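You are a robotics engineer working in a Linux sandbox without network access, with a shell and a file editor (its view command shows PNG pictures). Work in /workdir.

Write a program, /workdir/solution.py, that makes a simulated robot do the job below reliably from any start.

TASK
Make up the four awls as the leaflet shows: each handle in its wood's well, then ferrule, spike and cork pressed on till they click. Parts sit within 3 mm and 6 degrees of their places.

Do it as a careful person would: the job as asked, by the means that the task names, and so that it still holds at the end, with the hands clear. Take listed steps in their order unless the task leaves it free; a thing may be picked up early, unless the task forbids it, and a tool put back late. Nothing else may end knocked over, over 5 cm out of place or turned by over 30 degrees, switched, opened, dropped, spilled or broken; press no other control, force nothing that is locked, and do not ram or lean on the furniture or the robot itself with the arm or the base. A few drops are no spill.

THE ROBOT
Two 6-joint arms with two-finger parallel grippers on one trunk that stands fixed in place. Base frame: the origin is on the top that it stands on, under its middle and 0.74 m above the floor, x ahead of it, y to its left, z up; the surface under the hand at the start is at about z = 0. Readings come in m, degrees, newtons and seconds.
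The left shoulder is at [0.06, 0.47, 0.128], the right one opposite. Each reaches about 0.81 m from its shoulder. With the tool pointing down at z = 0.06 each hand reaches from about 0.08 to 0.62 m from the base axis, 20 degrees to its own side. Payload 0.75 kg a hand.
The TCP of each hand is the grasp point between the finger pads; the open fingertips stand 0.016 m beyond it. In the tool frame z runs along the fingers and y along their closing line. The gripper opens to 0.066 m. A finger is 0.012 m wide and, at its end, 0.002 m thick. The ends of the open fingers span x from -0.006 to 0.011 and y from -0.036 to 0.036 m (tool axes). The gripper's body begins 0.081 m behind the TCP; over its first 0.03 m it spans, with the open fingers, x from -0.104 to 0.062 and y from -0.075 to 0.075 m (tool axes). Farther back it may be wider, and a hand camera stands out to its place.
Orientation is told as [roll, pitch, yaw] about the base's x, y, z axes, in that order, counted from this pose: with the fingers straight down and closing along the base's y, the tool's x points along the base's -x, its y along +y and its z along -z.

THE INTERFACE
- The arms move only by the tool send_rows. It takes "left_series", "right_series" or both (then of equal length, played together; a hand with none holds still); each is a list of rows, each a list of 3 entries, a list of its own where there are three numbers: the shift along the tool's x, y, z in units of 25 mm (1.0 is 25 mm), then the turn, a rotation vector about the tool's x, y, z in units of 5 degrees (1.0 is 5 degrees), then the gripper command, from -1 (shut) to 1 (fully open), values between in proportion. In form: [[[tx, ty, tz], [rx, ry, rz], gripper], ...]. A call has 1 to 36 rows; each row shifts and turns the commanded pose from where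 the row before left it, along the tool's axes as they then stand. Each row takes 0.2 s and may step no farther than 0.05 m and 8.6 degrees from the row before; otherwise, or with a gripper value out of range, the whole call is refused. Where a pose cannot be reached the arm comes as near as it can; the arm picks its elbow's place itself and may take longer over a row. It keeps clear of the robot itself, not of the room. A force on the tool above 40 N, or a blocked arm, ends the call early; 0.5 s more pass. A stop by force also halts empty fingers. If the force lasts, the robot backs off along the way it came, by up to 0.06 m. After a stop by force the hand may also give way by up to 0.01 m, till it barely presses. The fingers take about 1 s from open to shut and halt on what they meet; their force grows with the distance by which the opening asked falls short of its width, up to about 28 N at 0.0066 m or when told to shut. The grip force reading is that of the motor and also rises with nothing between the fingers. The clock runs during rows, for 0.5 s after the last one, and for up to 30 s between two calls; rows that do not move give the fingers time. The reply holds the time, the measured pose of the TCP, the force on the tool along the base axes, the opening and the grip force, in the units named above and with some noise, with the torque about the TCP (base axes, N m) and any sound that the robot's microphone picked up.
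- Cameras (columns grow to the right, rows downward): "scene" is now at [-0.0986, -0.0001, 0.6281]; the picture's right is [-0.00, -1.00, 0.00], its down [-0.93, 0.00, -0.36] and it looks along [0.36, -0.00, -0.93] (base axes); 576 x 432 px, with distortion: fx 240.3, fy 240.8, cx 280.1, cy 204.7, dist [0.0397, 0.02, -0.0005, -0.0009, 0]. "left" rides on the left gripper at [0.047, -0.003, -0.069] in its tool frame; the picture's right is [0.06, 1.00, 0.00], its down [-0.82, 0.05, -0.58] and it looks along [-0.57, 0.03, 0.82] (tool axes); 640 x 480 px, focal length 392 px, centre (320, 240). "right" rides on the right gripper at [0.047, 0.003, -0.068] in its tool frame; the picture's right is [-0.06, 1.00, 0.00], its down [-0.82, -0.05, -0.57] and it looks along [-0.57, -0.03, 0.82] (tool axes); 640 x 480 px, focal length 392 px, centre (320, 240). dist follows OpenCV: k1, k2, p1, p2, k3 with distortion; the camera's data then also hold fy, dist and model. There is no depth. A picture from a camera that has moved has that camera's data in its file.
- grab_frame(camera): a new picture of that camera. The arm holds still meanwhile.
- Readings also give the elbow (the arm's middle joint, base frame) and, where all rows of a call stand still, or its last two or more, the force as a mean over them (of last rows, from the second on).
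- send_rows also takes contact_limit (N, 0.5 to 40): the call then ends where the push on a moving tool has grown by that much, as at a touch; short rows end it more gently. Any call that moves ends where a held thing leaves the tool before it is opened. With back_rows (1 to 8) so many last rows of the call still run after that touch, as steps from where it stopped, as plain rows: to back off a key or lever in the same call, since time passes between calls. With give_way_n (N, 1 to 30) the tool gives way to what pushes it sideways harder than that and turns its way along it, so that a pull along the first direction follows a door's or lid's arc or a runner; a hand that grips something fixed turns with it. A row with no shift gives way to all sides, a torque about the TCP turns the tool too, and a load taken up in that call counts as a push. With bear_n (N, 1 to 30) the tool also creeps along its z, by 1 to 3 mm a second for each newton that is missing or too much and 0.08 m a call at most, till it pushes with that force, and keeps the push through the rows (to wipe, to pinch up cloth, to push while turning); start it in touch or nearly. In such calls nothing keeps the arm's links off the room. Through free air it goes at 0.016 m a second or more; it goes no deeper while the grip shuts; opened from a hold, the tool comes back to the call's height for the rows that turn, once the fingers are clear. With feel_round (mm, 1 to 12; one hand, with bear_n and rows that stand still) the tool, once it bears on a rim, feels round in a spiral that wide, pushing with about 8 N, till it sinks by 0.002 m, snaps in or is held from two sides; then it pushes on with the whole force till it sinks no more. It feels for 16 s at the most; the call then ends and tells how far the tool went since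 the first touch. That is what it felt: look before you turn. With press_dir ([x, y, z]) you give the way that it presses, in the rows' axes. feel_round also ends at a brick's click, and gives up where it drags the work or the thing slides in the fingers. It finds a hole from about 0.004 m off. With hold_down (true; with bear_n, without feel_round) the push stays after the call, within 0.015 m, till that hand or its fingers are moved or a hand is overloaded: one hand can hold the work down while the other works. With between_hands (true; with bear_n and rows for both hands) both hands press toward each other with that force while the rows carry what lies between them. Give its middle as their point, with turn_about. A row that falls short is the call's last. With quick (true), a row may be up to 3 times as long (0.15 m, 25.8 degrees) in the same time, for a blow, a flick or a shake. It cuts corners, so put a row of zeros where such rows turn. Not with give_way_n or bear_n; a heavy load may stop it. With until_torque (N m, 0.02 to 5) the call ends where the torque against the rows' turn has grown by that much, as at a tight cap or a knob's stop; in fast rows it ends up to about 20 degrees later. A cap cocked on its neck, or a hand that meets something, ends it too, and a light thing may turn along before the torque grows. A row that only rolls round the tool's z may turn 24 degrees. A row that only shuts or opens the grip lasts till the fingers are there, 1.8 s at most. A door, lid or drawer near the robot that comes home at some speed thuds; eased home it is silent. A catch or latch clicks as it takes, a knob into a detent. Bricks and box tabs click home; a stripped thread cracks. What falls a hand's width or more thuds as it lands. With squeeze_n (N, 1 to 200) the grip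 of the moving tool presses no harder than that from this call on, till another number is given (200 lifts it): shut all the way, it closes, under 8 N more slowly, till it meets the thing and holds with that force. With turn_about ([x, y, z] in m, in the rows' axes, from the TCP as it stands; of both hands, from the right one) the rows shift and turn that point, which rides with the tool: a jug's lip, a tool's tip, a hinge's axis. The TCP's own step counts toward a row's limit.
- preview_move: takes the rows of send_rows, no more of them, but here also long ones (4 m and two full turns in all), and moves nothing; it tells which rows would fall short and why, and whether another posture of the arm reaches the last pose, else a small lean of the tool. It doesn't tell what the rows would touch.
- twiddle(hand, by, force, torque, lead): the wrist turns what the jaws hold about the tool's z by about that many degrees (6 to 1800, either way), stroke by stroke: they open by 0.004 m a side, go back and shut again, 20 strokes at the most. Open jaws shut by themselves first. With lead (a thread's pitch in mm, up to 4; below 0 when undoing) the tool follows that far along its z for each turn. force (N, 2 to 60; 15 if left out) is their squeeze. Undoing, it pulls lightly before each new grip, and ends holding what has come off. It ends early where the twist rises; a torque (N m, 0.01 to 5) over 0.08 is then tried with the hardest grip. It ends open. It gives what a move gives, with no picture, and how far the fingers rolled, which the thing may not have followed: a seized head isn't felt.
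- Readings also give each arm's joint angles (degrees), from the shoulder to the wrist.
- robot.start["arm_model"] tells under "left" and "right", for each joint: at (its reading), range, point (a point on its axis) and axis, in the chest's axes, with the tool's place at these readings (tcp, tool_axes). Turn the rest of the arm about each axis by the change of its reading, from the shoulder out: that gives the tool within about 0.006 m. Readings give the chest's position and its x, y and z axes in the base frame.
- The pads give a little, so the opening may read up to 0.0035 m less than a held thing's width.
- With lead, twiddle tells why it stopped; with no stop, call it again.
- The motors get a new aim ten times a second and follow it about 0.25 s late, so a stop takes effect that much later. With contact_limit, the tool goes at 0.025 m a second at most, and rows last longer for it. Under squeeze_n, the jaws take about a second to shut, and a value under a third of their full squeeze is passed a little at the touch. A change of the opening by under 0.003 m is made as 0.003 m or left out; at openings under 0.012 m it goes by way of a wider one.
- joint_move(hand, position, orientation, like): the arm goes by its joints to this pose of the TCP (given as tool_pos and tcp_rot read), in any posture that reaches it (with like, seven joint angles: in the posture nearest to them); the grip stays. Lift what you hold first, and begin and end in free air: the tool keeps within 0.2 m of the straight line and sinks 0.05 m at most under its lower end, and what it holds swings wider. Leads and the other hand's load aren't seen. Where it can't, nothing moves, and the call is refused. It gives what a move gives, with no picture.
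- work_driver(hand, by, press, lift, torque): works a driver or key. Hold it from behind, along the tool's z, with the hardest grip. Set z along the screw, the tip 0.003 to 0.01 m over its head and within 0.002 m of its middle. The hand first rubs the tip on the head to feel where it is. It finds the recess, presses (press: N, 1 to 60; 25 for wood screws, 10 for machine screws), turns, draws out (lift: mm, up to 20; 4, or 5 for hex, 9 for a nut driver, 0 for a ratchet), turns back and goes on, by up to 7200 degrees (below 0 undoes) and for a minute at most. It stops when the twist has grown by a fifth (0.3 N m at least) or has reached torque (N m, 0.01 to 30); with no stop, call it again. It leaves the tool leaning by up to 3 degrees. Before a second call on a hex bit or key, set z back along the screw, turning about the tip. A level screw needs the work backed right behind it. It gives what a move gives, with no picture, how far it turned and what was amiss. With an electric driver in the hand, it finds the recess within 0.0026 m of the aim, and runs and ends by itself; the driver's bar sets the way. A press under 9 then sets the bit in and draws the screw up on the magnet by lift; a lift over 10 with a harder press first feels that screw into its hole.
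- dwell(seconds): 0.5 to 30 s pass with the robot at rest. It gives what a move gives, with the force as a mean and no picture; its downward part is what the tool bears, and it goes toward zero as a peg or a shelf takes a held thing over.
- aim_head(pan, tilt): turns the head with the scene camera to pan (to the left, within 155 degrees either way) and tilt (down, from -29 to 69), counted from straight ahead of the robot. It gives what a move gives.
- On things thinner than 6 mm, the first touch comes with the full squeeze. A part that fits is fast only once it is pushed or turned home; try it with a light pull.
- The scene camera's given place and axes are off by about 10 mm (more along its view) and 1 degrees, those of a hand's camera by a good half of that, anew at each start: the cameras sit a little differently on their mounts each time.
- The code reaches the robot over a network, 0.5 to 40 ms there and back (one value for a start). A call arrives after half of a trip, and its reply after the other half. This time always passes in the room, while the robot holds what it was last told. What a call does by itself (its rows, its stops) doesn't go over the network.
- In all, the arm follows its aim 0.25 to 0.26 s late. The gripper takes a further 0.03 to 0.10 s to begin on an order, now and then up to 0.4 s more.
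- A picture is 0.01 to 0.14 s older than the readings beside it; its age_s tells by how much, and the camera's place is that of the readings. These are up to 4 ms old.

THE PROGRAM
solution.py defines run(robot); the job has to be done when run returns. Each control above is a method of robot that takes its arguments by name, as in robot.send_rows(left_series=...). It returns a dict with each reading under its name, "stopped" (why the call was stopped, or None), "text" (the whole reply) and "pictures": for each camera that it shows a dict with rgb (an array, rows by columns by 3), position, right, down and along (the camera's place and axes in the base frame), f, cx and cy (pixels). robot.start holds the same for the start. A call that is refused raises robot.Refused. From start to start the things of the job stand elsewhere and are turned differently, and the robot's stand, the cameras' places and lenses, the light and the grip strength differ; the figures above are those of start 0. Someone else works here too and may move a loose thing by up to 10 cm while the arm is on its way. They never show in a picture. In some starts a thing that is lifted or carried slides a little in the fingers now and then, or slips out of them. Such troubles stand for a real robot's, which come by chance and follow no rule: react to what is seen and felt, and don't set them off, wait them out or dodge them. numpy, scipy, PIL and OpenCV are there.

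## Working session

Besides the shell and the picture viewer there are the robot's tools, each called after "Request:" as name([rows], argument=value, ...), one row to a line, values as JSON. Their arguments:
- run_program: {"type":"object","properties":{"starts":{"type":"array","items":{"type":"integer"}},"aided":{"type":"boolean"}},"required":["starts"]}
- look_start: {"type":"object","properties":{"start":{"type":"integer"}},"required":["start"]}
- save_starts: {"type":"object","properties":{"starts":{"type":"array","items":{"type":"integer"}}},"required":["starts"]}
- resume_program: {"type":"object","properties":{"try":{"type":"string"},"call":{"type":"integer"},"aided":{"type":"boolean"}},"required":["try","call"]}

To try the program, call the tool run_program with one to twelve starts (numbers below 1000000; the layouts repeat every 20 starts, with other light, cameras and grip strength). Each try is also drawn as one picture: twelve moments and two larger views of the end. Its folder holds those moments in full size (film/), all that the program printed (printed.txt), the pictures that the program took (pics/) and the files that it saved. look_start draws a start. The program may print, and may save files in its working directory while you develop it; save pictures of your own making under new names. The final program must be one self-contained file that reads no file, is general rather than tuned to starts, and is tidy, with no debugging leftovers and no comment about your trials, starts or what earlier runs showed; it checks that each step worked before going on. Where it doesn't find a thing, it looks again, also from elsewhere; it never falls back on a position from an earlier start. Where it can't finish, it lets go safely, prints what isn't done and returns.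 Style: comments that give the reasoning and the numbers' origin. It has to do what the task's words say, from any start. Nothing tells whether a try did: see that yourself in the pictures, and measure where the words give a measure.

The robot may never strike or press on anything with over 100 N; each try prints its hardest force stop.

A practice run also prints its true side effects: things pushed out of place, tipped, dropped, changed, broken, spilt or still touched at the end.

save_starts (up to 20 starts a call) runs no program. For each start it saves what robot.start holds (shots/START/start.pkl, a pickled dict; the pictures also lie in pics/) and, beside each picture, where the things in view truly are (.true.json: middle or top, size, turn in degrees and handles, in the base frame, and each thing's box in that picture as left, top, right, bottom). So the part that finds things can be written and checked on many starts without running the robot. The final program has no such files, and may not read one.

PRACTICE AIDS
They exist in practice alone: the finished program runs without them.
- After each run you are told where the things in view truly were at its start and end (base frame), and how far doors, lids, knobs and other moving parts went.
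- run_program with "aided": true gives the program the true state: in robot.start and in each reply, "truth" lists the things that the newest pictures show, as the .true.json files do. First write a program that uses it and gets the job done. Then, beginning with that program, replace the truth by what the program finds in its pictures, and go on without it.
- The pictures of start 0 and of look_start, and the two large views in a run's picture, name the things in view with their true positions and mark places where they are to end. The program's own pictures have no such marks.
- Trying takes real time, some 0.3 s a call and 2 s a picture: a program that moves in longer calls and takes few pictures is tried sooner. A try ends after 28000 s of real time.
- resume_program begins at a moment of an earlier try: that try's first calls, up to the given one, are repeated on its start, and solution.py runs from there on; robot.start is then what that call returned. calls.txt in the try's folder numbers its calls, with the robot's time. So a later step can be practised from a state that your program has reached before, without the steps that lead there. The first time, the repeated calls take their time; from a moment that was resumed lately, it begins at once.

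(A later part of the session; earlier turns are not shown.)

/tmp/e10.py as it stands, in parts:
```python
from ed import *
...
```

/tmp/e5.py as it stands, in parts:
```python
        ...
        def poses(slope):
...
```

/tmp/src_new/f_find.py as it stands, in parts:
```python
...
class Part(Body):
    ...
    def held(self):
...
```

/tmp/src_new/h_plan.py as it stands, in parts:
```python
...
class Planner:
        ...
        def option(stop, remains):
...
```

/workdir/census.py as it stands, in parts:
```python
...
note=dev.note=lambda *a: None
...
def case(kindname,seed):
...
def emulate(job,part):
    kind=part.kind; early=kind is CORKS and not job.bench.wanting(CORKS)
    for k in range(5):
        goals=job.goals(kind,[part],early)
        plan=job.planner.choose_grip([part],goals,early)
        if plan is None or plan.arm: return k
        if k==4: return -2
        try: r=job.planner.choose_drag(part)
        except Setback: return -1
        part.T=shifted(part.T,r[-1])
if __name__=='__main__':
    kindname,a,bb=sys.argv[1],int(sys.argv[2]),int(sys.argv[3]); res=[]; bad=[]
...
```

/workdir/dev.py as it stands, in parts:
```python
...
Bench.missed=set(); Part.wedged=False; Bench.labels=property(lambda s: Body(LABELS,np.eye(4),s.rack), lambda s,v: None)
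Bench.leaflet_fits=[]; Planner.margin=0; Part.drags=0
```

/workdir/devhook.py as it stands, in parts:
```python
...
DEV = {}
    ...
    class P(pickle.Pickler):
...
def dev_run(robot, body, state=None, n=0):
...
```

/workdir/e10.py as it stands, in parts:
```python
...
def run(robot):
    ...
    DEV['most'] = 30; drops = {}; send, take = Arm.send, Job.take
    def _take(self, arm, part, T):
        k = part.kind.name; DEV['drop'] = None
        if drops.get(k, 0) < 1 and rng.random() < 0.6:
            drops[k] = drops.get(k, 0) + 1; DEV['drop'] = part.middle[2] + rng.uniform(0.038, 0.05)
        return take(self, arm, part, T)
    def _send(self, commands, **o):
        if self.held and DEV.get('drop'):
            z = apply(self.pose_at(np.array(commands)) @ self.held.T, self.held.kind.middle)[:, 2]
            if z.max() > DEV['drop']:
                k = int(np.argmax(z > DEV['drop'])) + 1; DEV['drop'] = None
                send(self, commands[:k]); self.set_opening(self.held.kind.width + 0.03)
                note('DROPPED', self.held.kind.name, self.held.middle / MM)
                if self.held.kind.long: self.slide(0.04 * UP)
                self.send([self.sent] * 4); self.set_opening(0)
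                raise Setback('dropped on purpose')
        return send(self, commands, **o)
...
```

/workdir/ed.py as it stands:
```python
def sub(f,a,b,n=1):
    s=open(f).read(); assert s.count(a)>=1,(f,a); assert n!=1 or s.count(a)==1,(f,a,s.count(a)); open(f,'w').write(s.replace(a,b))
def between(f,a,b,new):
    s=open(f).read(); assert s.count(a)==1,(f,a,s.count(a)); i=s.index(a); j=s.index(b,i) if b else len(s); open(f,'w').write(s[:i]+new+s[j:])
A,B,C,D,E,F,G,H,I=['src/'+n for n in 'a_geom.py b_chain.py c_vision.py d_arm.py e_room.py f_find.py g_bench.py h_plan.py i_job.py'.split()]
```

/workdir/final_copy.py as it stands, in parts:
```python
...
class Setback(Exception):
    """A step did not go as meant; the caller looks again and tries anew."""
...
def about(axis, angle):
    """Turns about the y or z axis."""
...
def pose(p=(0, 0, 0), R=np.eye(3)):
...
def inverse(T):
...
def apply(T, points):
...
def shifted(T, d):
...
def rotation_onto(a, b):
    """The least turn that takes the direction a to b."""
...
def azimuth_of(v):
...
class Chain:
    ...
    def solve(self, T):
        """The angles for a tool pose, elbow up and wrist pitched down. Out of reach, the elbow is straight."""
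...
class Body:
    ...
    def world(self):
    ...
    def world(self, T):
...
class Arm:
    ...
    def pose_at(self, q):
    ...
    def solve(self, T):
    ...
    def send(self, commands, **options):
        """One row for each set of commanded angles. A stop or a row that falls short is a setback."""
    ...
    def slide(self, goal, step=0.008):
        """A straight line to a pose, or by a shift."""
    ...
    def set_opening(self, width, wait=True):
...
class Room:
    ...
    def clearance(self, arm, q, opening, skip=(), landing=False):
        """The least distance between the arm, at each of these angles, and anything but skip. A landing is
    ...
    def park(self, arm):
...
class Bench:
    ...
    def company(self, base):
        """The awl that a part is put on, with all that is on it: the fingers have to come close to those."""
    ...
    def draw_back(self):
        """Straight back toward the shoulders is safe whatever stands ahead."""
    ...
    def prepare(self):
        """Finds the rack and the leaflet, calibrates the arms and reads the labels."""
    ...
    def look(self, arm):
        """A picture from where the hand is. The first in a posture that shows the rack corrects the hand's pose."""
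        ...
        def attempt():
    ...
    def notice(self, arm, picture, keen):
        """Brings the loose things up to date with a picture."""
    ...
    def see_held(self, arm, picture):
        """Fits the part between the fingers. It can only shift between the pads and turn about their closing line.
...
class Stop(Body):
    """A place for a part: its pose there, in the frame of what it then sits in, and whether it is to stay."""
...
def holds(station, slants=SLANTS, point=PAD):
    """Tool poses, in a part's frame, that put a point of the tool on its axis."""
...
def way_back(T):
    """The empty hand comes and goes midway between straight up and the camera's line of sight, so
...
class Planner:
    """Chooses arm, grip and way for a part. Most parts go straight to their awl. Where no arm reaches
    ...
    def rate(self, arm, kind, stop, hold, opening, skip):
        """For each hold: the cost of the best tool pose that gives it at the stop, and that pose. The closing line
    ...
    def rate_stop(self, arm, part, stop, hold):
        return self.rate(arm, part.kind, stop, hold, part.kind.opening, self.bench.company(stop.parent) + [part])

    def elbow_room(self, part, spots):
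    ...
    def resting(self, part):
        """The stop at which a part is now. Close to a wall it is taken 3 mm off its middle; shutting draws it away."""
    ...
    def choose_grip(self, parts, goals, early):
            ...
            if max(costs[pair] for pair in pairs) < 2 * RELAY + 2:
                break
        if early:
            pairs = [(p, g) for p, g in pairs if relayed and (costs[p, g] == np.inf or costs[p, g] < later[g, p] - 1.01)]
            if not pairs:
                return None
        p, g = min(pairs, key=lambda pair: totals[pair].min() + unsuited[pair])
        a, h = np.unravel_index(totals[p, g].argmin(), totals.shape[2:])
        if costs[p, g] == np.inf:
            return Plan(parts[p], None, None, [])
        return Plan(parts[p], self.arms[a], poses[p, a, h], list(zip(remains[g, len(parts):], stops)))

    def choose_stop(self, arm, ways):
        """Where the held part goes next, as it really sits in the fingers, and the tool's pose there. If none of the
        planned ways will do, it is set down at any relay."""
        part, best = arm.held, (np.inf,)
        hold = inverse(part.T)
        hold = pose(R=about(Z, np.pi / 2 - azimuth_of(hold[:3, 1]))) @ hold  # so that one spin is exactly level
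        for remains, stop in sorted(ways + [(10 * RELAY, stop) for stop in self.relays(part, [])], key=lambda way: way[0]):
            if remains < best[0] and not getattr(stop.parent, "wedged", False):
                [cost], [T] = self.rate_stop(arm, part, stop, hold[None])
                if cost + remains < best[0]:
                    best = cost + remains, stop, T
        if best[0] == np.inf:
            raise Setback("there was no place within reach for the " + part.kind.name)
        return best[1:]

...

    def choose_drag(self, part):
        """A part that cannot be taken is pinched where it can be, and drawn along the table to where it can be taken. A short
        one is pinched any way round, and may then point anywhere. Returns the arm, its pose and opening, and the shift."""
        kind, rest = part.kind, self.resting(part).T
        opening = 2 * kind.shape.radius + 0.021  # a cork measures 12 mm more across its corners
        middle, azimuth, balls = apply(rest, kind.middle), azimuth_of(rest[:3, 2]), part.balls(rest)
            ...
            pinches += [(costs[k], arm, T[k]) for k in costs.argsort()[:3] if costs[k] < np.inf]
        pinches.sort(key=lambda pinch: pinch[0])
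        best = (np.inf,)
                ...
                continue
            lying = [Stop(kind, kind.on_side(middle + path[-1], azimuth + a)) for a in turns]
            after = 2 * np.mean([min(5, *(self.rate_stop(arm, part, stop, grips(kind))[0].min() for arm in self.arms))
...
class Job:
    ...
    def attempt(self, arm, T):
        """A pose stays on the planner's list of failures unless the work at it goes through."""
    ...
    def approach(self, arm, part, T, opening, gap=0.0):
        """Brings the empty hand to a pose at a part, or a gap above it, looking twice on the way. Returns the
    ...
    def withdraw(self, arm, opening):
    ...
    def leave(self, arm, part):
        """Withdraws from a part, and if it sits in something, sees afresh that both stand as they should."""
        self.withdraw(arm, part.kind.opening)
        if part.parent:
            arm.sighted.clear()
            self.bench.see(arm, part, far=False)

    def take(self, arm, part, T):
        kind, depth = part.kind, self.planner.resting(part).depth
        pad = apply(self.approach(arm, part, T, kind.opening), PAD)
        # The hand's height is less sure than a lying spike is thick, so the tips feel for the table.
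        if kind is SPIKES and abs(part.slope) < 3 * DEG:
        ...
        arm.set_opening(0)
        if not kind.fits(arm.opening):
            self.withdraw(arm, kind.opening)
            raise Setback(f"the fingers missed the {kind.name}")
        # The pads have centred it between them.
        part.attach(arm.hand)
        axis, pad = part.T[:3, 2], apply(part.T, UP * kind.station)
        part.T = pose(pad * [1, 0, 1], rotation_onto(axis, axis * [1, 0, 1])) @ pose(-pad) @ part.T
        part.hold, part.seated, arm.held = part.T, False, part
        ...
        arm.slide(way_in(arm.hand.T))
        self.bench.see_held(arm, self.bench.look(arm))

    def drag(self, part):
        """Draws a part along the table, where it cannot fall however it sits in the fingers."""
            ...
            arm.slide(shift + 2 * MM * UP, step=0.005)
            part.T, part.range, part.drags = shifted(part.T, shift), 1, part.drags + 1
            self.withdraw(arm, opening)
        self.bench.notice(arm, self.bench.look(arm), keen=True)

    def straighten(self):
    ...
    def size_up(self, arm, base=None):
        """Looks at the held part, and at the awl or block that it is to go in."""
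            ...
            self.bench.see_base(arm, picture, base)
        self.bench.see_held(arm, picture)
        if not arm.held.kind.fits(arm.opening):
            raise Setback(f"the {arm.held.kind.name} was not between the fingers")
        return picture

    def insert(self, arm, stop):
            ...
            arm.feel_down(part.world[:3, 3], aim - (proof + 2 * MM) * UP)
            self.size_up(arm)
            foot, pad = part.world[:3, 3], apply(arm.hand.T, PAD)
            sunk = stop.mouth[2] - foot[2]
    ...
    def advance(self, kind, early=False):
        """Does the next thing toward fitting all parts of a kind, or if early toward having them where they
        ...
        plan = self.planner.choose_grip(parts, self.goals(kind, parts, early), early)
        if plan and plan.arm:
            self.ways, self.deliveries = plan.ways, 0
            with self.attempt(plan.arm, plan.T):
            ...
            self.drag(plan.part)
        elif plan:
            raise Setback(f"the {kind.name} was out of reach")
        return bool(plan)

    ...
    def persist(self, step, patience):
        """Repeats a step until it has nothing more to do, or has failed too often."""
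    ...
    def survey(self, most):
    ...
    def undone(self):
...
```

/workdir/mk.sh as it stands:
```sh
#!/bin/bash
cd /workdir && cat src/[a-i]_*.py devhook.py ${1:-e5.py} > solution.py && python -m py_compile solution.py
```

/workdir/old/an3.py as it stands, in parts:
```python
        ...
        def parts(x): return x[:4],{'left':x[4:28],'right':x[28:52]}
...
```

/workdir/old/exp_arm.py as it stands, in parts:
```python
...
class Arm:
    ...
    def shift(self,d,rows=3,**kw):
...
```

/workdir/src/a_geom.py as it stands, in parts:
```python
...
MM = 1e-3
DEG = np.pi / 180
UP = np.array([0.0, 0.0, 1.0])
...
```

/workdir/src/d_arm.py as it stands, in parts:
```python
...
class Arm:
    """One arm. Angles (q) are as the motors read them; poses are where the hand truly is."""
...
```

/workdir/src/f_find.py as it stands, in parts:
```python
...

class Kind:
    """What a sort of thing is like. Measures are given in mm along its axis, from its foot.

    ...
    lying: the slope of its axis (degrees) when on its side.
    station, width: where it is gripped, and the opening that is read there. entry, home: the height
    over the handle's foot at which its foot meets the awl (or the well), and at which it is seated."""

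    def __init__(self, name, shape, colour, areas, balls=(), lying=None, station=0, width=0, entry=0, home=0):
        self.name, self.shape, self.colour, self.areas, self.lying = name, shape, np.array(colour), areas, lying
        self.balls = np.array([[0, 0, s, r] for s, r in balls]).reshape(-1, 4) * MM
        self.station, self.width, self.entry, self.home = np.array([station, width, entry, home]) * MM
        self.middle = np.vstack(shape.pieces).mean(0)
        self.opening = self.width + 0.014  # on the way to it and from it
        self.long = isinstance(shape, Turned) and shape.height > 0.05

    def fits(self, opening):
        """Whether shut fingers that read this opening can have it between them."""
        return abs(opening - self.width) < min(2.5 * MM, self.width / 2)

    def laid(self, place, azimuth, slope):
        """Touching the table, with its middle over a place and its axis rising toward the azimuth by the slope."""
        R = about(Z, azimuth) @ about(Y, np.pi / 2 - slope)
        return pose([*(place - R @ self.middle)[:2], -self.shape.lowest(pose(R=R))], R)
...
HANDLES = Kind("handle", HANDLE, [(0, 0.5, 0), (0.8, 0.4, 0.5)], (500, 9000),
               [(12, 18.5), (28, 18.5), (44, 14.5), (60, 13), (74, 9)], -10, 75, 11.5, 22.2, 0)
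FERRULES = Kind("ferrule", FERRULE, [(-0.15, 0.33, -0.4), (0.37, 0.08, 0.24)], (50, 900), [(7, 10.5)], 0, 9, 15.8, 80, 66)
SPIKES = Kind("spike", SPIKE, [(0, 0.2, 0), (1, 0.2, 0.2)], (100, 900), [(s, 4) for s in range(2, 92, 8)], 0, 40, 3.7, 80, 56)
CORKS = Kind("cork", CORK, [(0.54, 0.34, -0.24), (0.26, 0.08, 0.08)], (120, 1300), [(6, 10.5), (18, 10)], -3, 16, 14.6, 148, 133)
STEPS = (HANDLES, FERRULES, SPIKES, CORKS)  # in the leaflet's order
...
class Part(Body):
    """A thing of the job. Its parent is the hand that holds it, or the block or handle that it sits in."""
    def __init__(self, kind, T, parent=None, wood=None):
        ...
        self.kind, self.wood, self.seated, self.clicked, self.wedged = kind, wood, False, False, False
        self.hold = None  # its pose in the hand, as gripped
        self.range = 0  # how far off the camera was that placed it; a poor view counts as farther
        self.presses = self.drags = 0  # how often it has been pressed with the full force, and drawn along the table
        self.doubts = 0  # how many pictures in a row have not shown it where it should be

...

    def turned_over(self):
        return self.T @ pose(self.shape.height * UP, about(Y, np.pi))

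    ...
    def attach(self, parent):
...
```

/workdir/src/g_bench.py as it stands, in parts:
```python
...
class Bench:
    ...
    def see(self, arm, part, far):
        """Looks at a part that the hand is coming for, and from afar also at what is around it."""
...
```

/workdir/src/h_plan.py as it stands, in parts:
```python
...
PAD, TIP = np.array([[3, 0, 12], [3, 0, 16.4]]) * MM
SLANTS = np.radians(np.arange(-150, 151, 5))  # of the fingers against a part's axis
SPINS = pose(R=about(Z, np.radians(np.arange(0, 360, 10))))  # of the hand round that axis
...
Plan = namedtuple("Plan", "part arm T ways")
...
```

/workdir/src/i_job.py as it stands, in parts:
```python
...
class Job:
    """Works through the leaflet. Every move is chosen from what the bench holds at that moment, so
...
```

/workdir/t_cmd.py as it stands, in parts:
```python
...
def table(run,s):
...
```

View /workdir/v/m.png

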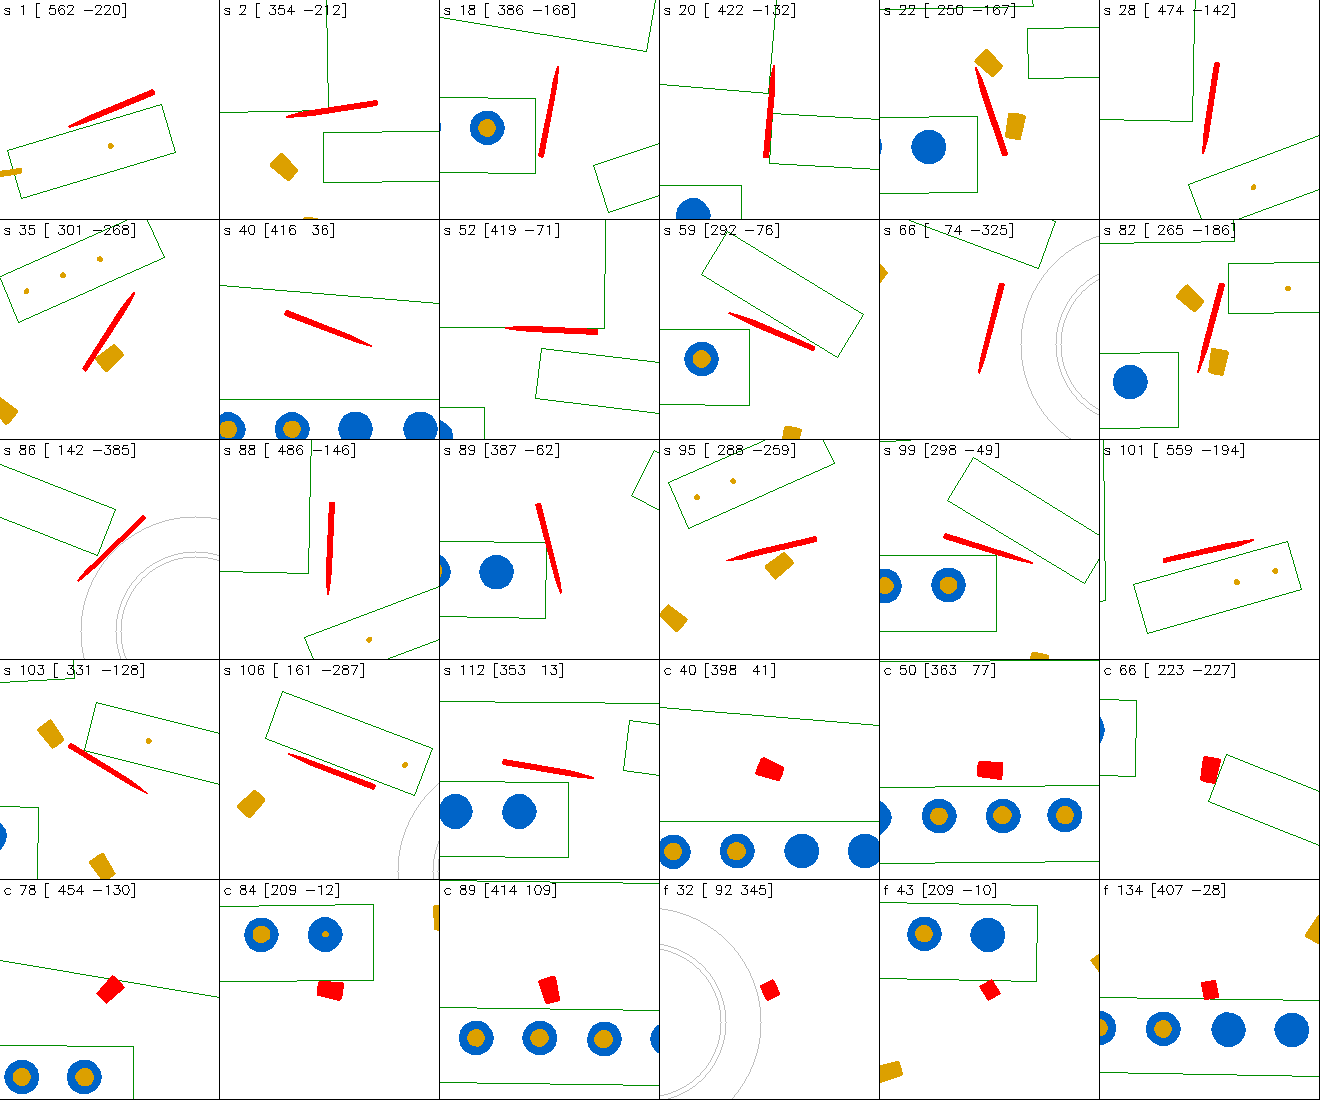

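```bash
cd /workdir && cp -r src old/src_1430 && cat > /tmp/e1.py <<'EOF'
from ed import *
# ---- kinds and parts
sub(F,'''    station, width: where it is gripped, and the opening that is read there. entry, home: the height
    over the handle's foot at which its foot meets the awl (or the well), and at which it is seated."""

    def __init__(self, name, shape, colour, areas, balls=(), lying=None, station=0, width=0, entry=0, home=0):
''','''    station, width: where it is gripped, and the opening that is read there. entry, home: the height
    over the handle's foot at which its foot meets the awl (or the well), and at which it is seated.
    pinches: (station, width) of the places at which a long part can be pinched off the table."""

    def __init__(self, name, shape, colour, areas, balls=(), lying=None, station=0, width=0, entry=0, home=0, pinches=()):
''')
sub(F,'''        self.middle = np.vstack(shape.pieces).mean(0)
        self.opening = self.width + 0.014  # on the way to it and from it
        self.long = isinstance(shape, Turned) and shape.height > 0.05

    def fits(self, opening):
        """Whether shut fingers that read this opening can have it between them."""
        return abs(opening - self.width) < min(2.5 * MM, self.width / 2)
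''','''        self.middle = np.vstack(shape.pieces).mean(0)
        self.opening = self.width + LEEWAY
        self.pinches, self.long = np.array(pinches) * MM, bool(pinches)
''')
sub(F,'''class Kind:
''','''LEEWAY = 0.014  # the fingers open this much wider than a part on their way to it and from it


class Kind:
''')
sub(F,'''(60, 13), (74, 9)], -10, 75, 11.5, 22.2, 0)''','''(60, 13), (74, 9)], -10, 75, 11.5, 22.2, 0,
               [(22, 33), (55, 21), (75, 11.5)])''')
sub(F,'''[(s, 4) for s in range(2, 92, 8)], 0, 40, 3.7, 80, 56)''','''[(s, 4) for s in range(2, 92, 8)], 0, 40, 3.7, 80, 56,
              [(s, 3.7) for s in range(7, 80, 17)])''')
sub(F,'''        self.hold = None  # its pose in the hand, as gripped
''','''        self.hold = None  # its pose in the hand, as gripped
        self.makeshift = False  # whether it was pinched just anyhow, to be laid down where it can be gripped
''')
sub(F,'''        self.presses = self.drags = 0  # how often it has been pressed with the full force, and drawn along the table
''','''        self.presses = self.shifts = 0  # how often it has been pressed with the full force, and moved for want of a grip
''')
sub(F,'''    def turned_over(self):
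''','''    def fits(self, opening):
        """Whether shut fingers that read this opening can have it between them."""
        width = self.kind.width
        return opening > width / 2 if self.makeshift else abs(opening - width) < min(2.5 * MM, width / 2)

    def turned_over(self):
''')
# ---- planner
sub(H,'''        if costs[p, g] == np.inf:
            return Plan(parts[p], None, None, [])
        return Plan(parts[p], self.arms[a], poses[p, a, h], list(zip(remains[g, len(parts):], stops)))
''','''        arm = self.arms[a] if costs[p, g] < np.inf else None
        return Plan(parts[p], arm, poses[p, a, h], list(zip(remains[g, len(parts):], stops)))
''')
sub(H,'''            if remains < best[0] and not getattr(stop.parent, "wedged", False):
''','''            barred = getattr(stop.parent, "wedged", False) or (part.makeshift and stop.world[2, 2] > 0.5)
            if remains < best[0] and not barred:
''')
sub(H,'''        return self.rate(arm, part.kind, stop, hold, part.kind.opening, self.bench.company(stop.parent) + [part])
''','''        opening = arm.opening + LEEWAY if part is arm.held else part.kind.opening
        return self.rate(arm, part.kind, stop, hold, opening, self.bench.company(stop.parent) + [part])
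''')
between(H,'''    def choose_drag(self, part):''','''        pinches.sort(''','''    def choose_makeshift(self, part):
        """A long part that lies where it cannot be gripped is pinched anywhere along it, if need be askew: the fingers,
        10 mm wide, turn it as they shut. Returns the arm, its pose and its opening."""
        rest, options = self.resting(part), []
        for (station, width), skew, arm in product(part.kind.pinches, np.radians([0, 25, -25, 45, -45, 60, -60]), self.arms):
            opening = width / np.cos(skew) + 0.01 * abs(np.tan(skew)) + LEEWAY
            if opening < arm.WIDEST:
                costs, T = self.rate(arm, part.kind, rest, holds(station) @ pose(PAD, about(Z, skew)) @ pose(-PAD), opening, [part])
                options += [(costs[k] + 2 * skew ** 2, arm, T[k], opening) for k in np.flatnonzero(costs < np.inf)]
        for cost, arm, T, opening in sorted(options, key=lambda option: option[0]):
            way = arm.solve(shifted(T, np.outer([0, 0.01, 0.02, 0.03], way_back(T))))
            if self.room.clearance(arm, way, opening, landing=True).min() > 1 * MM:  # of the part itself, too
                note('makeshift', arm.side, cost, apply(inverse(part.world), apply(T, PAD)) / MM, 'skew', np.arcsin(T[:3, 1] @ part.world[:3, 2]) / DEG, T[:3, 2], opening / MM)  #D
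                return arm, T, opening
        raise Setback(f"the {part.kind.name} was out of reach")

    def choose_drag(self, part):
        """Any other part that cannot be taken is pinched any way round, and drawn along the table to where it can be
        taken, however it then points. Returns the arm, its pose and opening, and the shift."""
        kind, rest = part.kind, self.resting(part).T
        opening = 2 * kind.shape.radius + 0.021  # a cork measures 12 mm more across its corners
        middle, azimuth, balls = apply(rest, kind.middle), azimuth_of(rest[:3, 2]), part.balls(rest)
        pinches = []
        for arm, frame in product(self.arms, pose(middle) @ SPINS):
            costs, T = self.rate(arm, kind, Stop(kind, rest, spins=(inverse(rest) @ frame)[None]), holds(0), opening, [part])
            pinches += [(costs[k], arm, T[k]) for k in costs.argsort()[:3] if costs[k] < np.inf]
''')
sub(H,'''azimuth + a)) for a in turns]''','''azimuth + a)) for a in np.radians([0, 45, 90, 135])]''')
# ---- job
sub(I,'''        self.withdraw(arm, part.kind.opening)
        if part.parent:
            arm.sighted.clear()
            self.bench.see(arm, part, far=False)

    def take(self, arm, part, T):
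        kind, depth = part.kind, self.planner.resting(part).depth
        pad = apply(self.approach(arm, part, T, kind.opening), PAD)
''','''        self.withdraw(arm, max(part.kind.opening, arm.opening + LEEWAY))
        if part.parent:
            arm.sighted.clear()
            self.bench.see(arm, part, far=False)
        elif part.makeshift:
            self.find_again(arm, part)

    def find_again(self, arm, part):
        """After a makeshift move, any sight of the part counts for more than where it was meant to go."""
        part.range, part.shifts = 1, part.shifts + 1
        self.bench.notice(arm, self.bench.look(arm), keen=True)

    def take(self, arm, part, T, opening):
        kind, depth = part.kind, self.planner.resting(part).depth
        pad = apply(self.approach(arm, part, T, opening), PAD)
''')
sub(I,'''        if not kind.fits(arm.opening):
            self.withdraw(arm, kind.opening)
''','''        if not part.fits(arm.opening):
            self.withdraw(arm, opening)
''')
sub(I,'''        axis, pad = part.T[:3, 2], apply(part.T, UP * kind.station)
''','''        axis, pad = part.T[:3, 2], apply(part.T, UP * apply(inverse(part.T), PAD))
''')
sub(I,'''        self.bench.see_held(arm, self.bench.look(arm))
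''','''        self.size_up(arm)
''')
sub(I,'''            part.T, part.range, part.drags = shifted(part.T, shift), 1, part.drags + 1
            self.withdraw(arm, opening)
        self.bench.notice(arm, self.bench.look(arm), keen=True)
''','''            part.T = shifted(part.T, shift)
            self.withdraw(arm, opening)
        self.find_again(arm, part)

    def fetch(self, plan):
        """Takes a part as planned, or else does something to bring it within reach."""
        part, arm, T, opening = plan.part, plan.arm, plan.T, plan.part.kind.opening
        self.ways, self.deliveries, part.makeshift = plan.ways, 0, not arm
        if part.makeshift:
            if part.parent or part.shifts >= 4:
                raise Setback(f"the {part.kind.name} was out of reach")
            if part.on_end or not part.kind.long:
                return self.drag(part)
            arm, T, opening = self.planner.choose_makeshift(part)
        with self.attempt(arm, T):
            self.take(arm, part, T, opening)
''')
sub(I,'''        self.bench.see_held(arm, picture)
        if not arm.held.kind.fits(arm.opening):
''','''        if not arm.held.makeshift:
            self.bench.see_held(arm, picture)
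        if not arm.held.fits(arm.opening):
''')
between(I,'''        if plan and plan.arm:
''','''        return bool(plan)''','''        if plan:
            self.fetch(plan)
''')
sub(I,'''if not arm.held.kind.fits(arm.opening):''','''if not arm.held.fits(arm.opening):''')
sub('dev.py','Part.drags=0','Part.shifts=0; Part.makeshift=False')
sub('e10.py','def _take(self, arm, part, T):','def _take(self, arm, part, T, opening):')
sub('e10.py','return take(self, arm, part, T)','return take(self, arm, part, T, opening)')
sub('e10.py','self.set_opening(self.held.kind.width + 0.03)','self.set_opening(self.opening + 0.03)')
between('census.py','''        try: r=job.planner.choose_drag(part)''','''if __name__''','''        try:
            if kind.long:
                arm,T,opening=job.planner.choose_makeshift(part); arm.q=arm.solve(T); arm.hand.T=T; arm.opening=opening-LEEWAY
                part.attach(arm.hand); axis,pad=part.T[:3,2],apply(part.T,UP*apply(inverse(part.T),PAD))
                part.T=pose(pad*[1,0,1],rotation_onto(axis,axis*[1,0,1]))@pose(-pad)@part.T
                arm.held,part.makeshift=part,True
                stop,T=job.planner.choose_stop(arm,plan.ways); arm.held=None; part.parent,part.T=stop.parent,stop.T
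            else: part.T=shifted(part.T,job.planner.choose_drag(part)[-1])
        except Setback as e: return -1 if 'out of reach' in str(e) else -3
''')
EOF
./py /tmp/e1.py && ./mk.sh && python lint.py && grep -n "drags\|kind.fits" src/*.py; (OMP_NUM_THREADS=1 timeout 560 ./py census.py spike 0 120 > /tmp/c1.txt 2>&1 &) ; OMP_NUM_THREADS=1 timeout 560 ./py census.py handle 0 160 > /tmp/c2.txt 2>&1; sleep 20; tail -1 /tmp/c1.txt; cat /tmp/c2.txt
```

```text
unused ['BOX_EDGES', 'base64', 'os', 'run']
unused methods ['persistent_id', 'persistent_load']
odd attrs []
spike 120 {-1: 5, 0: 93, 1: 22} [52, 59, 86, 101, 106]
6 042_start66 178 -1 [  8.00 110.00] rel rack [-256.00  118.00] 135
47 041_start47 79 -1 [258.00 309.00] rel rack [ -7.00 168.00] -12
109 044_start109 147 -1 [ 44.00 326.00] rel rack [-324.00  236.00] -165
122 042_start62 157 -1 [-69.00 264.00] rel rack [-281.00  274.00] 75
124 042_start64 154 -1 [-27.00 120.00] rel rack [-291.00   32.00] 159
159 042_start59 164 -1 [ 35.00 215.00] rel rack [-228.00  126.00] 104
handle 159 {-1: 6, 0: 111, 1: 42} [6, 47, 109, 122, 124, 159]
```

```bash
cd /workdir && cat > /tmp/pinch2.py <<'EOF'
from census import *
for s in sys.argv[2:]:
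    job,part,run,n=case(sys.argv[1],int(s)); P=job.planner; rest=P.resting(part); out=[]
    for (station,width),skew,arm,extra in product(part.kind.pinches,np.radians([0,25,-25,35,-35,45,-45,60,-60]),P.arms,(0,0.008,0.016)):
        opening=width/np.cos(skew)+0.01*abs(np.tan(skew))+LEEWAY+extra
        if opening>0.066: continue
        costs,T=P.rate(arm,part.kind,rest,holds(station)@pose(PAD,about(Z,skew))@pose(-PAD),opening,[part])
        for k in np.flatnonzero(costs<np.inf):
            way=arm.solve(shifted(T[k],np.outer([0,0.01,0.02,0.03],way_back(T[k]))))
            g=P.room.clearance(arm,way,opening,landing=True)
            out.append((g.min()/MM,station/MM,skew/DEG,extra/MM,SLANTS[k]/DEG,costs[k],*(g/MM)))
    out.sort(reverse=True); print(s,len(out)); print(np.array(out[:3]))
EOF
./py /tmp/pinch2.py handle 6 109 159 47
```

```text
6 8
[[ -7.89  55.00 -45.00   8.00 130.00   4.63  -7.89  -4.82  -1.75   1.32]
 [ -8.56  55.00 -45.00   0.00 130.00   4.59  -8.56  -5.49  -3.57  -2.26]
 [ -8.83  75.00 -60.00   8.00 125.00   2.51  -8.83  -5.29  -1.96   1.52]]
109 53
[[  -1.33   75.00   25.00   16.00  125.00    3.05   -1.33   -0.07    1.78    3.62]
 [  -1.33   75.00   25.00   16.00 -125.00    2.77   -1.33    2.86    5.09    4.38]
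 [  -2.14   75.00   35.00   16.00  130.00    2.14   -2.14   -1.10    0.40    3.00]]
159 37
[[   3.96   22.00   35.00    0.00  -75.00    2.26    3.96    5.08    4.36    7.32]
 [  -4.65   55.00  -45.00    8.00  120.00    3.91   -4.65   -3.26   -2.33   -1.41]
 [  -4.93   75.00  -45.00   16.00 -120.00    1.73   -4.93    0.98    7.90   12.37]]
47 3
[[ -6.48  75.00 -60.00   0.00 100.00   3.62  -6.48  -5.77  -2.27   0.78]
 [ -6.72  75.00 -60.00   0.00  95.00   3.33  -6.50  -6.72  -3.50   3.25]
 [ -7.56  75.00 -60.00   0.00 -95.00   3.31  -7.56  -1.02   3.12   9.53]]
```

```bash
cd /workdir && cat > /tmp/e2.py <<'EOF'
from ed import *
sub(H,'''        rest, options = self.resting(part), []
        for (station, width), skew, arm in product(part.kind.pinches, np.radians([0, 25, -25, 45, -45, 60, -60]), self.arms):
''','''        rest, skews, options = self.resting(part), np.radians([0, 20, 35, 50, 60]), []
        for (station, width), skew, arm in product(part.kind.pinches, np.r_[skews, -skews[1:]], self.arms):
''')
sub(H,'''                costs, T = self.rate(arm, part.kind, rest, holds(station) @ pose(PAD, about(Z, skew)) @ pose(-PAD), opening, [part])
''','''                askew = holds(station) @ pose(PAD, about(Z, skew)) @ pose(-PAD)
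                costs, T = self.rate(arm, part.kind, rest, askew, opening, [part])
''')
EOF
./py /tmp/e2.py; cat > e11.py <<'EOF'
# drops handles and spikes on purpose, and forces makeshift pinches
def run(robot):
    rng = np.random.default_rng(int(robot.start['left_tool_pos'][0] * 1e4 + robot.start['right_tool_pos'][1] * -1e7) + SEED)
    DEV['most'] = 30; drops = {}; send, take, fetch, rate, makeshift = Arm.send, Job.take, Job.fetch, Planner.rate, Planner.choose_makeshift
    def _take(self, arm, part, T, opening):
        k = part.kind.name; DEV['drop'] = None
        if part.kind.long and part.on_end and drops.get(k, 0) < 3 and not part.shifts and rng.random() < 0.8:
            drops[k] = drops.get(k, 0) + 1; DEV['drop'] = part.middle[2] + rng.uniform(0.038, 0.05) + 0.012 * (part.kind is SPIKES)
        return take(self, arm, part, T, opening)
    def _send(self, commands, **o):
        if self.held and DEV.get('drop'):
            z = apply(self.pose_at(np.array(commands)) @ self.held.T, self.held.kind.middle)[:, 2]
            if z.max() > DEV['drop']:
                k = int(np.argmax(z > DEV['drop'])) + 1; DEV['drop'] = None
                send(self, commands[:k]); self.set_opening(self.opening + 0.03)
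                note('DROPPED', self.held.kind.name, self.held.middle / MM)
                self.slide(0.04 * UP)
                self.send([self.sent] * 4); self.set_opening(0)
                raise Setback('dropped on purpose')
        return send(self, commands, **o)
    def _fetch(self, plan):
        if plan.part.kind.long and not plan.part.on_end and not plan.part.shifts and not plan.part.parent and not getattr(plan.part, 'forced', 0) > 1:
            plan.part.forced = getattr(plan.part, 'forced', 0) + 1; plan = plan._replace(arm=None)
        return fetch(self, plan)
    def _makeshift(self, part):
        def noisy(self, *a):
            costs, T = rate(self, *a); return costs + rng.uniform(0, 14), T
        Planner.rate = noisy
        try: return makeshift(self, part)
        finally: Planner.rate = rate
    Arm.send, Job.take, Job.fetch, Planner.choose_makeshift = _send, _take, _fetch, _makeshift
    def body(job):
        job.bench.draw_back(); job.bench.prepare(); job.persist(lambda: job.survey(25), 3)
        for kind in STEPS[:3]: job.persist(lambda: job.advance(kind), 12)
        for arm in job.bench.arms: job.room.park(arm)
        print('Not done:', [u for u in job.undone() if 'cork' not in u])
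    dev_run(robot, body)
SEED = 3
EOF
./mk.sh e11.py; cat sb2.sh; cat lg.sh
```

```text
#!/bin/bash
for d in runs/$1_start*; do echo "== ${d#runs/}: $(grep -h "DROPPED\|SETBACK\|Traceback\|Not done\|All four\|no click\|left the tool\|passed its limit\|thud" $d/printed.txt | grep -v "on purpose" | cut -c1-100 | awk '{k=$0; sub(/^\[[0-9]+\] /,"",k); if(k==p){c++} else {if(c)printf "(x%d) ",c+1; c=0; printf "%s; ",$0}; p=k} END{if(c)printf "(x%d)",c+1}' | sed 's/SETBACK //g; s/All four awls are made up.; /OK/')"; done
#!/bin/bash
awk -F'[][]' "\$2>=$2 && \$2<=$3" runs/$1/printed.txt | grep -v "${4:- slid \|look \|approach}" | cut -c1-140
```

Request:
run_program(starts=[68,69,72,73,75,77], aided=true)

```text
start 68: the program ran to its end; ended at 2189 s after 1108 calls; force stops 0; side effects: none; picture: runs/045_start68/film.png
truly, at the start (base frame, m): blackwood handle middle [0.212, 0.452, 0.04], turned -88.0 degrees; boxwood handle middle [0.216, 0.185, 0.04], turned 17.0 degrees; padauk handle middle [0.365, 0.144, 0.04], turned 136.0 degrees; purpleheart handle middle [0.311, 0.299, 0.04], turned -81.0 degrees; brass ferrule middle [0.395, 0.067, 0.007], turned 81.0 degrees; steel spike middle [0.384, -0.151, 0.052], turned 110.0 degrees; cork guard middle [0.433, 0.194, 0.008], turned -150.0 degrees; brass ferrule middle [0.051, 0.201, 0.007], turned 23.0 degrees; steel spike middle [0.398, -0.189, 0.052], turned 110.0 degrees; cork guard middle [0.317, -0.094, 0.008], turned 123.0 degrees; brass ferrule middle [0.122, 0.061, 0.007], turned 142.0 degrees; steel spike middle [0.411, -0.226, 0.052], turned 110.0 degrees; cork guard middle [0.19, -0.363, 0.008], turned -10.0 degrees; brass ferrule middle [0.234, 0.132, 0.007], turned -63.0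 degrees; steel spike middle [0.425, -0.264, 0.052], turned 110.0 degrees; cork guard middle [0.438, 0.05, 0.008], turned 57.0 degrees
truly, at the end (base frame, m): blackwood handle middle [0.318, 0.186, 0.05], turned -86.0 degrees; boxwood handle middle [0.318, 0.122, 0.05], turned 82.0 degrees; padauk handle middle [0.318, 0.058, 0.05], turned 150.0 degrees; purpleheart handle middle [0.318, -0.006, 0.05], turned -115.0 degrees; brass ferrule middle [0.318, 0.122, 0.083], turned -167.0 degrees; steel spike middle [0.318, 0.186, 0.112], turned 150.0 degrees; cork guard middle [0.433, 0.194, 0.008], turned -150.0 degrees; brass ferrule middle [0.318, 0.186, 0.083], turned 21.0 degrees; steel spike middle [0.318, 0.122, 0.112], turned -172.0 degrees; cork guard middle [0.317, -0.094, 0.008], turned 123.0 degrees; brass ferrule middle [0.318, -0.006, 0.083], turned -123.0 degrees; steel spike middle [0.318, 0.058, 0.112], turned -45.0 degrees; cork guard middle [0.19, -0.363, 0.008], turned -10.0 degrees; brass ferrule middle [0.318, 0.058, 0.083], turned -101.0 degrees; steel spike middle [0.387, -0.016, 0.002], turned -176.0 degrees; cork guard middle [0.438, 0.05, 0.008], turned 57.0 degrees

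start 69: the program ran to its end; ended at 2056 s after 1039 calls; force stops 0; side effects: none; picture: runs/045_start69/film.png
truly, at the start (base frame, m): blackwood handle middle [0.402, 0.29, 0.04], turned -149.0 degrees; boxwood handle middle [0.153, 0.329, 0.04], turned -172.0 degrees; padauk handle middle [0.245, 0.329, 0.04], turned -123.0 degrees; purpleheart handle middle [0.46, 0.075, 0.04], turned -101.0 degrees; brass ferrule middle [0.46, 0.393, 0.007], turned 6.0 degrees; steel spike middle [0.458, -0.167, 0.052], turned 63.0 degrees; cork guard middle [0.124, -0.199, 0.008], turned 99.0 degrees; brass ferrule middle [0.152, 0.07, 0.007], turned -75.0 degrees; steel spike middle [0.44, -0.203, 0.052], turned 63.0 degrees; cork guard middle [0.559, -0.313, 0.008], turned -30.0 degrees; brass ferrule middle [0.18, 0.114, 0.007], turned 125.0 degrees; steel spike middle [0.422, -0.239, 0.052], turned 63.0 degrees; cork guard middle [0.225, -0.096, 0.008], turned 14.0 degrees; brass ferrule middle [0.436, 0.236, 0.007], turned 69.0 degrees; steel spike middle [0.404, -0.274, 0.052], turned 63.0 degrees; cork guard middle [0.493, -0.009, 0.008], turned 118.0 degrees
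truly, at the end (base frame, m): blackwood handle middle [0.368, 0.186, 0.05], turned 135.0 degrees; boxwood handle middle [0.368, 0.122, 0.05], turned -103.0 degrees; padauk handle middle [0.368, 0.058, 0.05], turned -73.0 degrees; purpleheart handle middle [0.368, -0.006, 0.05], turned -119.0 degrees; brass ferrule middle [0.368, 0.122, 0.083], turned -33.0 degrees; steel spike middle [0.368, 0.122, 0.112], turned -65.0 degrees; cork guard middle [0.124, -0.199, 0.008], turned 99.0 degrees; brass ferrule middle [0.368, -0.006, 0.083], turned 0.0 degrees; steel spike middle [0.368, -0.006, 0.112], turned 75.0 degrees; cork guard middle [0.559, -0.313, 0.008], turned -30.0 degrees; brass ferrule middle [0.368, 0.186, 0.083], turned 162.0 degrees; steel spike middle [0.368, 0.058, 0.112], turned 27.0 degrees; cork guard middle [0.225, -0.096, 0.008], turned 14.0 degrees; brass ferrule middle [0.368, 0.058, 0.083], turned 21.0 degrees; steel spike middle [0.368, 0.186, 0.112], turned 64.0 degrees; cork guard middle [0.493, -0.009, 0.008], turned 118.0 degrees

start 72: the program ran to its end; ended at 1526 s after 799 calls; force stops 0; side effects: none; picture: runs/045_start72/film.png
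truly, at the start (base frame, m): blackwood handle middle [0.555, 0.361, 0.04], turned -131.0 degrees; boxwood handle middle [0.204, 0.206, 0.04], turned 152.0 degrees; padauk handle middle [0.336, 0.469, 0.04], turned -163.0 degrees; purpleheart handle middle [0.226, 0.374, 0.04], turned 87.0 degrees; brass ferrule middle [0.153, 0.291, 0.007], turned 74.0 degrees; steel spike middle [0.381, -0.082, 0.052], turned 83.0 degrees; cork guard middle [0.225, -0.189, 0.008], turned 13.0 degrees; brass ferrule middle [0.365, 0.32, 0.007], turned 24.0 degrees; steel spike middle [0.376, -0.121, 0.052], turned 83.0 degrees; cork guard middle [0.198, -0.104, 0.008], turned 179.0 degrees; brass ferrule middle [0.272, -0.048, 0.007], turned -157.0 degrees; steel spike middle [0.371, -0.161, 0.052], turned 83.0 degrees; cork guard middle [0.137, -0.024, 0.008], turned -41.0 degrees; brass ferrule middle [0.307, 0.408, 0.007], turned 30.0 degrees; steel spike middle [0.366, -0.201, 0.052], turned 83.0 degrees; cork guard middle [0.186, -0.274, 0.008], turned -176.0 degrees
truly, at the end (base frame, m): blackwood handle middle [0.318, 0.236, 0.05], turned 70.0 degrees; boxwood handle middle [0.318, 0.172, 0.05], turned -45.0 degrees; padauk handle middle [0.2, 0.577, 0.015], turned -95.0 degrees; purpleheart handle middle [0.318, 0.044, 0.05], turned 159.0 degrees; brass ferrule middle [0.318, 0.236, 0.083], turned 95.0 degrees; steel spike middle [0.318, 0.236, 0.112], turned -153.0 degrees; cork guard middle [0.225, -0.189, 0.008], turned 13.0 degrees; brass ferrule middle [0.365, 0.32, 0.007], turned 24.0 degrees; steel spike middle [0.375, -0.12, 0.052], turned 83.0 degrees; cork guard middle [0.198, -0.104, 0.008], turned 179.0 degrees; brass ferrule middle [0.318, 0.172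, 0.083], turned -128.0 degrees; steel spike middle [0.318, 0.044, 0.112], turned 101.0 degrees; cork guard middle [0.137, -0.024, 0.008], turned -41.0 degrees; brass ferrule middle [0.318, 0.044, 0.083], turned -16.0 degrees; steel spike middle [0.318, 0.172, 0.112], turned 71.0 degrees; cork guard middle [0.186, -0.274, 0.008], turned -176.0 degrees

start 73: the program ran to its end; ended at 1929 s after 959 calls; force stops 0; side effects: none; picture: runs/045_start73/film.png
truly, at the start (base frame, m): blackwood handle middle [0.132, 0.093, 0.04], turned -131.0 degrees; boxwood handle middle [0.364, -0.016, 0.04], turned -21.0 degrees; padauk handle middle [0.195, 0.157, 0.04], turned 37.0 degrees; purpleheart handle middle [0.263, 0.296, 0.04], turned 110.0 degrees; brass ferrule middle [0.179, -0.126, 0.007], turned -154.0 degrees; steel spike middle [0.244, -0.205, 0.052], turned 89.0 degrees; cork guard middle [0.153, 0.008, 0.008], turned -4.0 degrees; brass ferrule middle [0.355, 0.105, 0.007], turned -92.0 degrees; steel spike middle [0.243, -0.245, 0.052], turned 89.0 degrees; cork guard middle [0.346, -0.088, 0.008], turned 8.0 degrees; brass ferrule middle [0.092, 0.192, 0.007], turned 12.0 degrees; steel spike middle [0.243, -0.285, 0.052], turned 89.0 degrees; cork guard middle [0.145, -0.339, 0.008], turned -135.0 degrees; brass ferrule middle [0.336, -0.138, 0.007], turned -30.0 degrees; steel spike middle [0.242, -0.325, 0.052], turned 89.0 degrees; cork guard middle [0.14, -0.041, 0.008], turned 132.0 degrees
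truly, at the end (base frame, m): blackwood handle middle [0.268, 0.086, 0.05], turned 179.0 degrees; boxwood handle middle [0.268, 0.022, 0.05], turned -63.0 degrees; padauk handle middle [0.268, -0.042, 0.05], turned 102.0 degrees; purpleheart handle middle [0.268, -0.106, 0.05], turned 21.0 degrees; brass ferrule middle [0.268, -0.106, 0.083], turned 100.0 degrees; steel spike middle [0.268, 0.022, 0.112], turned 66.0 degrees; cork guard middle [0.153, 0.008, 0.008], turned -4.0 degrees; brass ferrule middle [0.268, 0.086, 0.083], turned 2.0 degrees; steel spike middle [0.268, 0.086, 0.112], turned 80.0 degrees; cork guard middle [0.346, -0.088, 0.008], turned 8.0 degrees; brass ferrule middle [0.268, -0.042, 0.083], turned 83.0 degrees; steel spike middle [0.268, -0.042, 0.112], turned 54.0 degrees; cork guard middle [0.145, -0.339, 0.008], turned -135.0 degrees; brass ferrule middle [0.268, 0.022, 0.083], turned -122.0 degrees; steel spike middle [0.268, -0.106, 0.112], turned -113.0 degrees; cork guard middle [0.14, -0.041, 0.008], turned 132.0 degrees

start 75: the program ran to its end; ended at 1665 s after 834 calls; force stops 0; side effects: none; picture: runs/045_start75/film.png
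truly, at the start (base frame, m): blackwood handle middle [0.173, 0.084, 0.04], turned -119.0 degrees; boxwood handle middle [0.293, 0.334, 0.04], turned 151.0 degrees; padauk handle middle [0.212, 0.407, 0.04], turned -23.0 degrees; purpleheart handle middle [0.217, 0.274, 0.04], turned 55.0 degrees; brass ferrule middle [0.217, 0.225, 0.007], turned 20.0 degrees; steel spike middle [0.334, -0.186, 0.052], turned 114.0 degrees; cork guard middle [0.087, -0.267, 0.008], turned 94.0 degrees; brass ferrule middle [0.466, 0.249, 0.007], turned -16.0 degrees; steel spike middle [0.35, -0.222, 0.052], turned 114.0 degrees; cork guard middle [0.091, -0.107, 0.008], turned 115.0 degrees; brass ferrule middle [0.193, 0.178, 0.007], turned 9.0 degrees; steel spike middle [0.366, -0.259, 0.052], turned 114.0 degrees; cork guard middle [0.267, -0.269, 0.008], turned -51.0 degrees; brass ferrule middle [0.215, -0.086, 0.007], turned 119.0 degrees; steel spike middle [0.382, -0.296, 0.052], turned 114.0 degrees; cork guard middle [0.215, -0.163, 0.008], turned 48.0 degrees
truly, at the end (base frame, m): blackwood handle middle [0.318, 0.136, 0.05], turned -138.0 degrees; boxwood handle middle [0.318, 0.072, 0.05], turned -172.0 degrees; padauk handle middle [0.318, 0.008, 0.05], turned -120.0 degrees; purpleheart handle middle [0.318, -0.056, 0.05], turned 51.0 degrees; brass ferrule middle [0.318, 0.072, 0.083], turned 30.0 degrees; steel spike middle [0.367, -0.209, 0.03], turned 56.0 degrees; cork guard middle [0.087, -0.267, 0.008], turned 94.0 degrees; brass ferrule middle [0.318, 0.008, 0.083], turned -44.0 degrees; steel spike middle [0.318, 0.136, 0.112], turned 115.0 degrees; cork guard middle [0.091, -0.107, 0.008], turned 115.0 degrees; brass ferrule middle [0.318,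 0.136, 0.083], turned 13.0 degrees; steel spike middle [0.183, -0.247, 0.002], turned 151.0 degrees; cork guard middle [0.267, -0.269, 0.008], turned -51.0 degrees; brass ferrule middle [0.318, -0.056, 0.083], turned 125.0 degrees; steel spike middle [0.408, -0.288, 0.03], turned 121.0 degrees; cork guard middle [0.215, -0.163, 0.008], turned 48.0 degrees

start 77: the program ran to its end; ended at 1565 s after 817 calls; force stops 0; side effects: none; picture: runs/045_start77/film.png
truly, at the start (base frame, m): blackwood handle middle [0.268, -0.02, 0.04], turned 104.0 degrees; boxwood handle middle [0.157, 0.172, 0.04], turned 0.0 degrees; padauk handle middle [0.342, 0.201, 0.04], turned 45.0 degrees; purpleheart handle middle [0.221, 0.355, 0.04], turned -158.0 degrees; brass ferrule middle [0.472, 0.09, 0.007], turned -59.0 degrees; steel spike middle [0.37, -0.292, 0.052], turned 130.0 degrees; cork guard middle [0.134, -0.248, 0.008], turned -178.0 degrees; brass ferrule middle [0.264, 0.056, 0.007], turned -121.0 degrees; steel spike middle [0.396, -0.323, 0.052], turned 130.0 degrees; cork guard middle [0.202, -0.1, 0.008], turned 130.0 degrees; brass ferrule middle [0.447, -0.139, 0.007], turned 75.0 degrees; steel spike middle [0.421, -0.354, 0.052], turned 130.0 degrees; cork guard middle [0.124, -0.322, 0.008], turned 171.0 degrees; brass ferrule middle [0.22, -0.014, 0.007], turned -50.0 degrees; steel spike middle [0.447, -0.385, 0.052], turned 130.0 degrees; cork guard middle [0.311, -0.198, 0.008], turned 167.0 degrees
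truly, at the end (base frame, m): blackwood handle middle [0.368, 0.086, 0.05], turned 68.0 degrees; boxwood handle middle [0.368, 0.022, 0.05], turned 114.0 degrees; padauk handle middle [0.368, -0.042, 0.05], turned 93.0 degrees; purpleheart handle middle [0.368, -0.106, 0.05], turned -113.0 degrees; brass ferrule middle [0.368, 0.022, 0.083], turned -95.0 degrees; steel spike middle [0.363, -0.079, 0.034], turned -67.0 degrees; cork guard middle [0.134, -0.248, 0.008], turned -178.0 degrees; brass ferrule middle [0.368, 0.086, 0.083], turned -103.0 degrees; steel spike middle [0.368, 0.022, 0.112], turned 102.0 degrees; cork guard middle [0.202, -0.1, 0.008], turned 130.0 degrees; brass ferrule middle [0.368, -0.042, 0.083], turned 11.0 degrees; steel spike middle [0.368, 0.086, 0.112], turned 110.0 degrees; cork guard middle [0.124, -0.322, 0.008], turned 171.0 degrees; brass ferrule middle [0.368, -0.106, 0.083], turned -72.0 degrees; steel spike middle [0.228, -0.298, 0.002], turned -44.0 degrees; cork guard middle [0.311, -0.198, 0.008], turned 167.0 degrees
```

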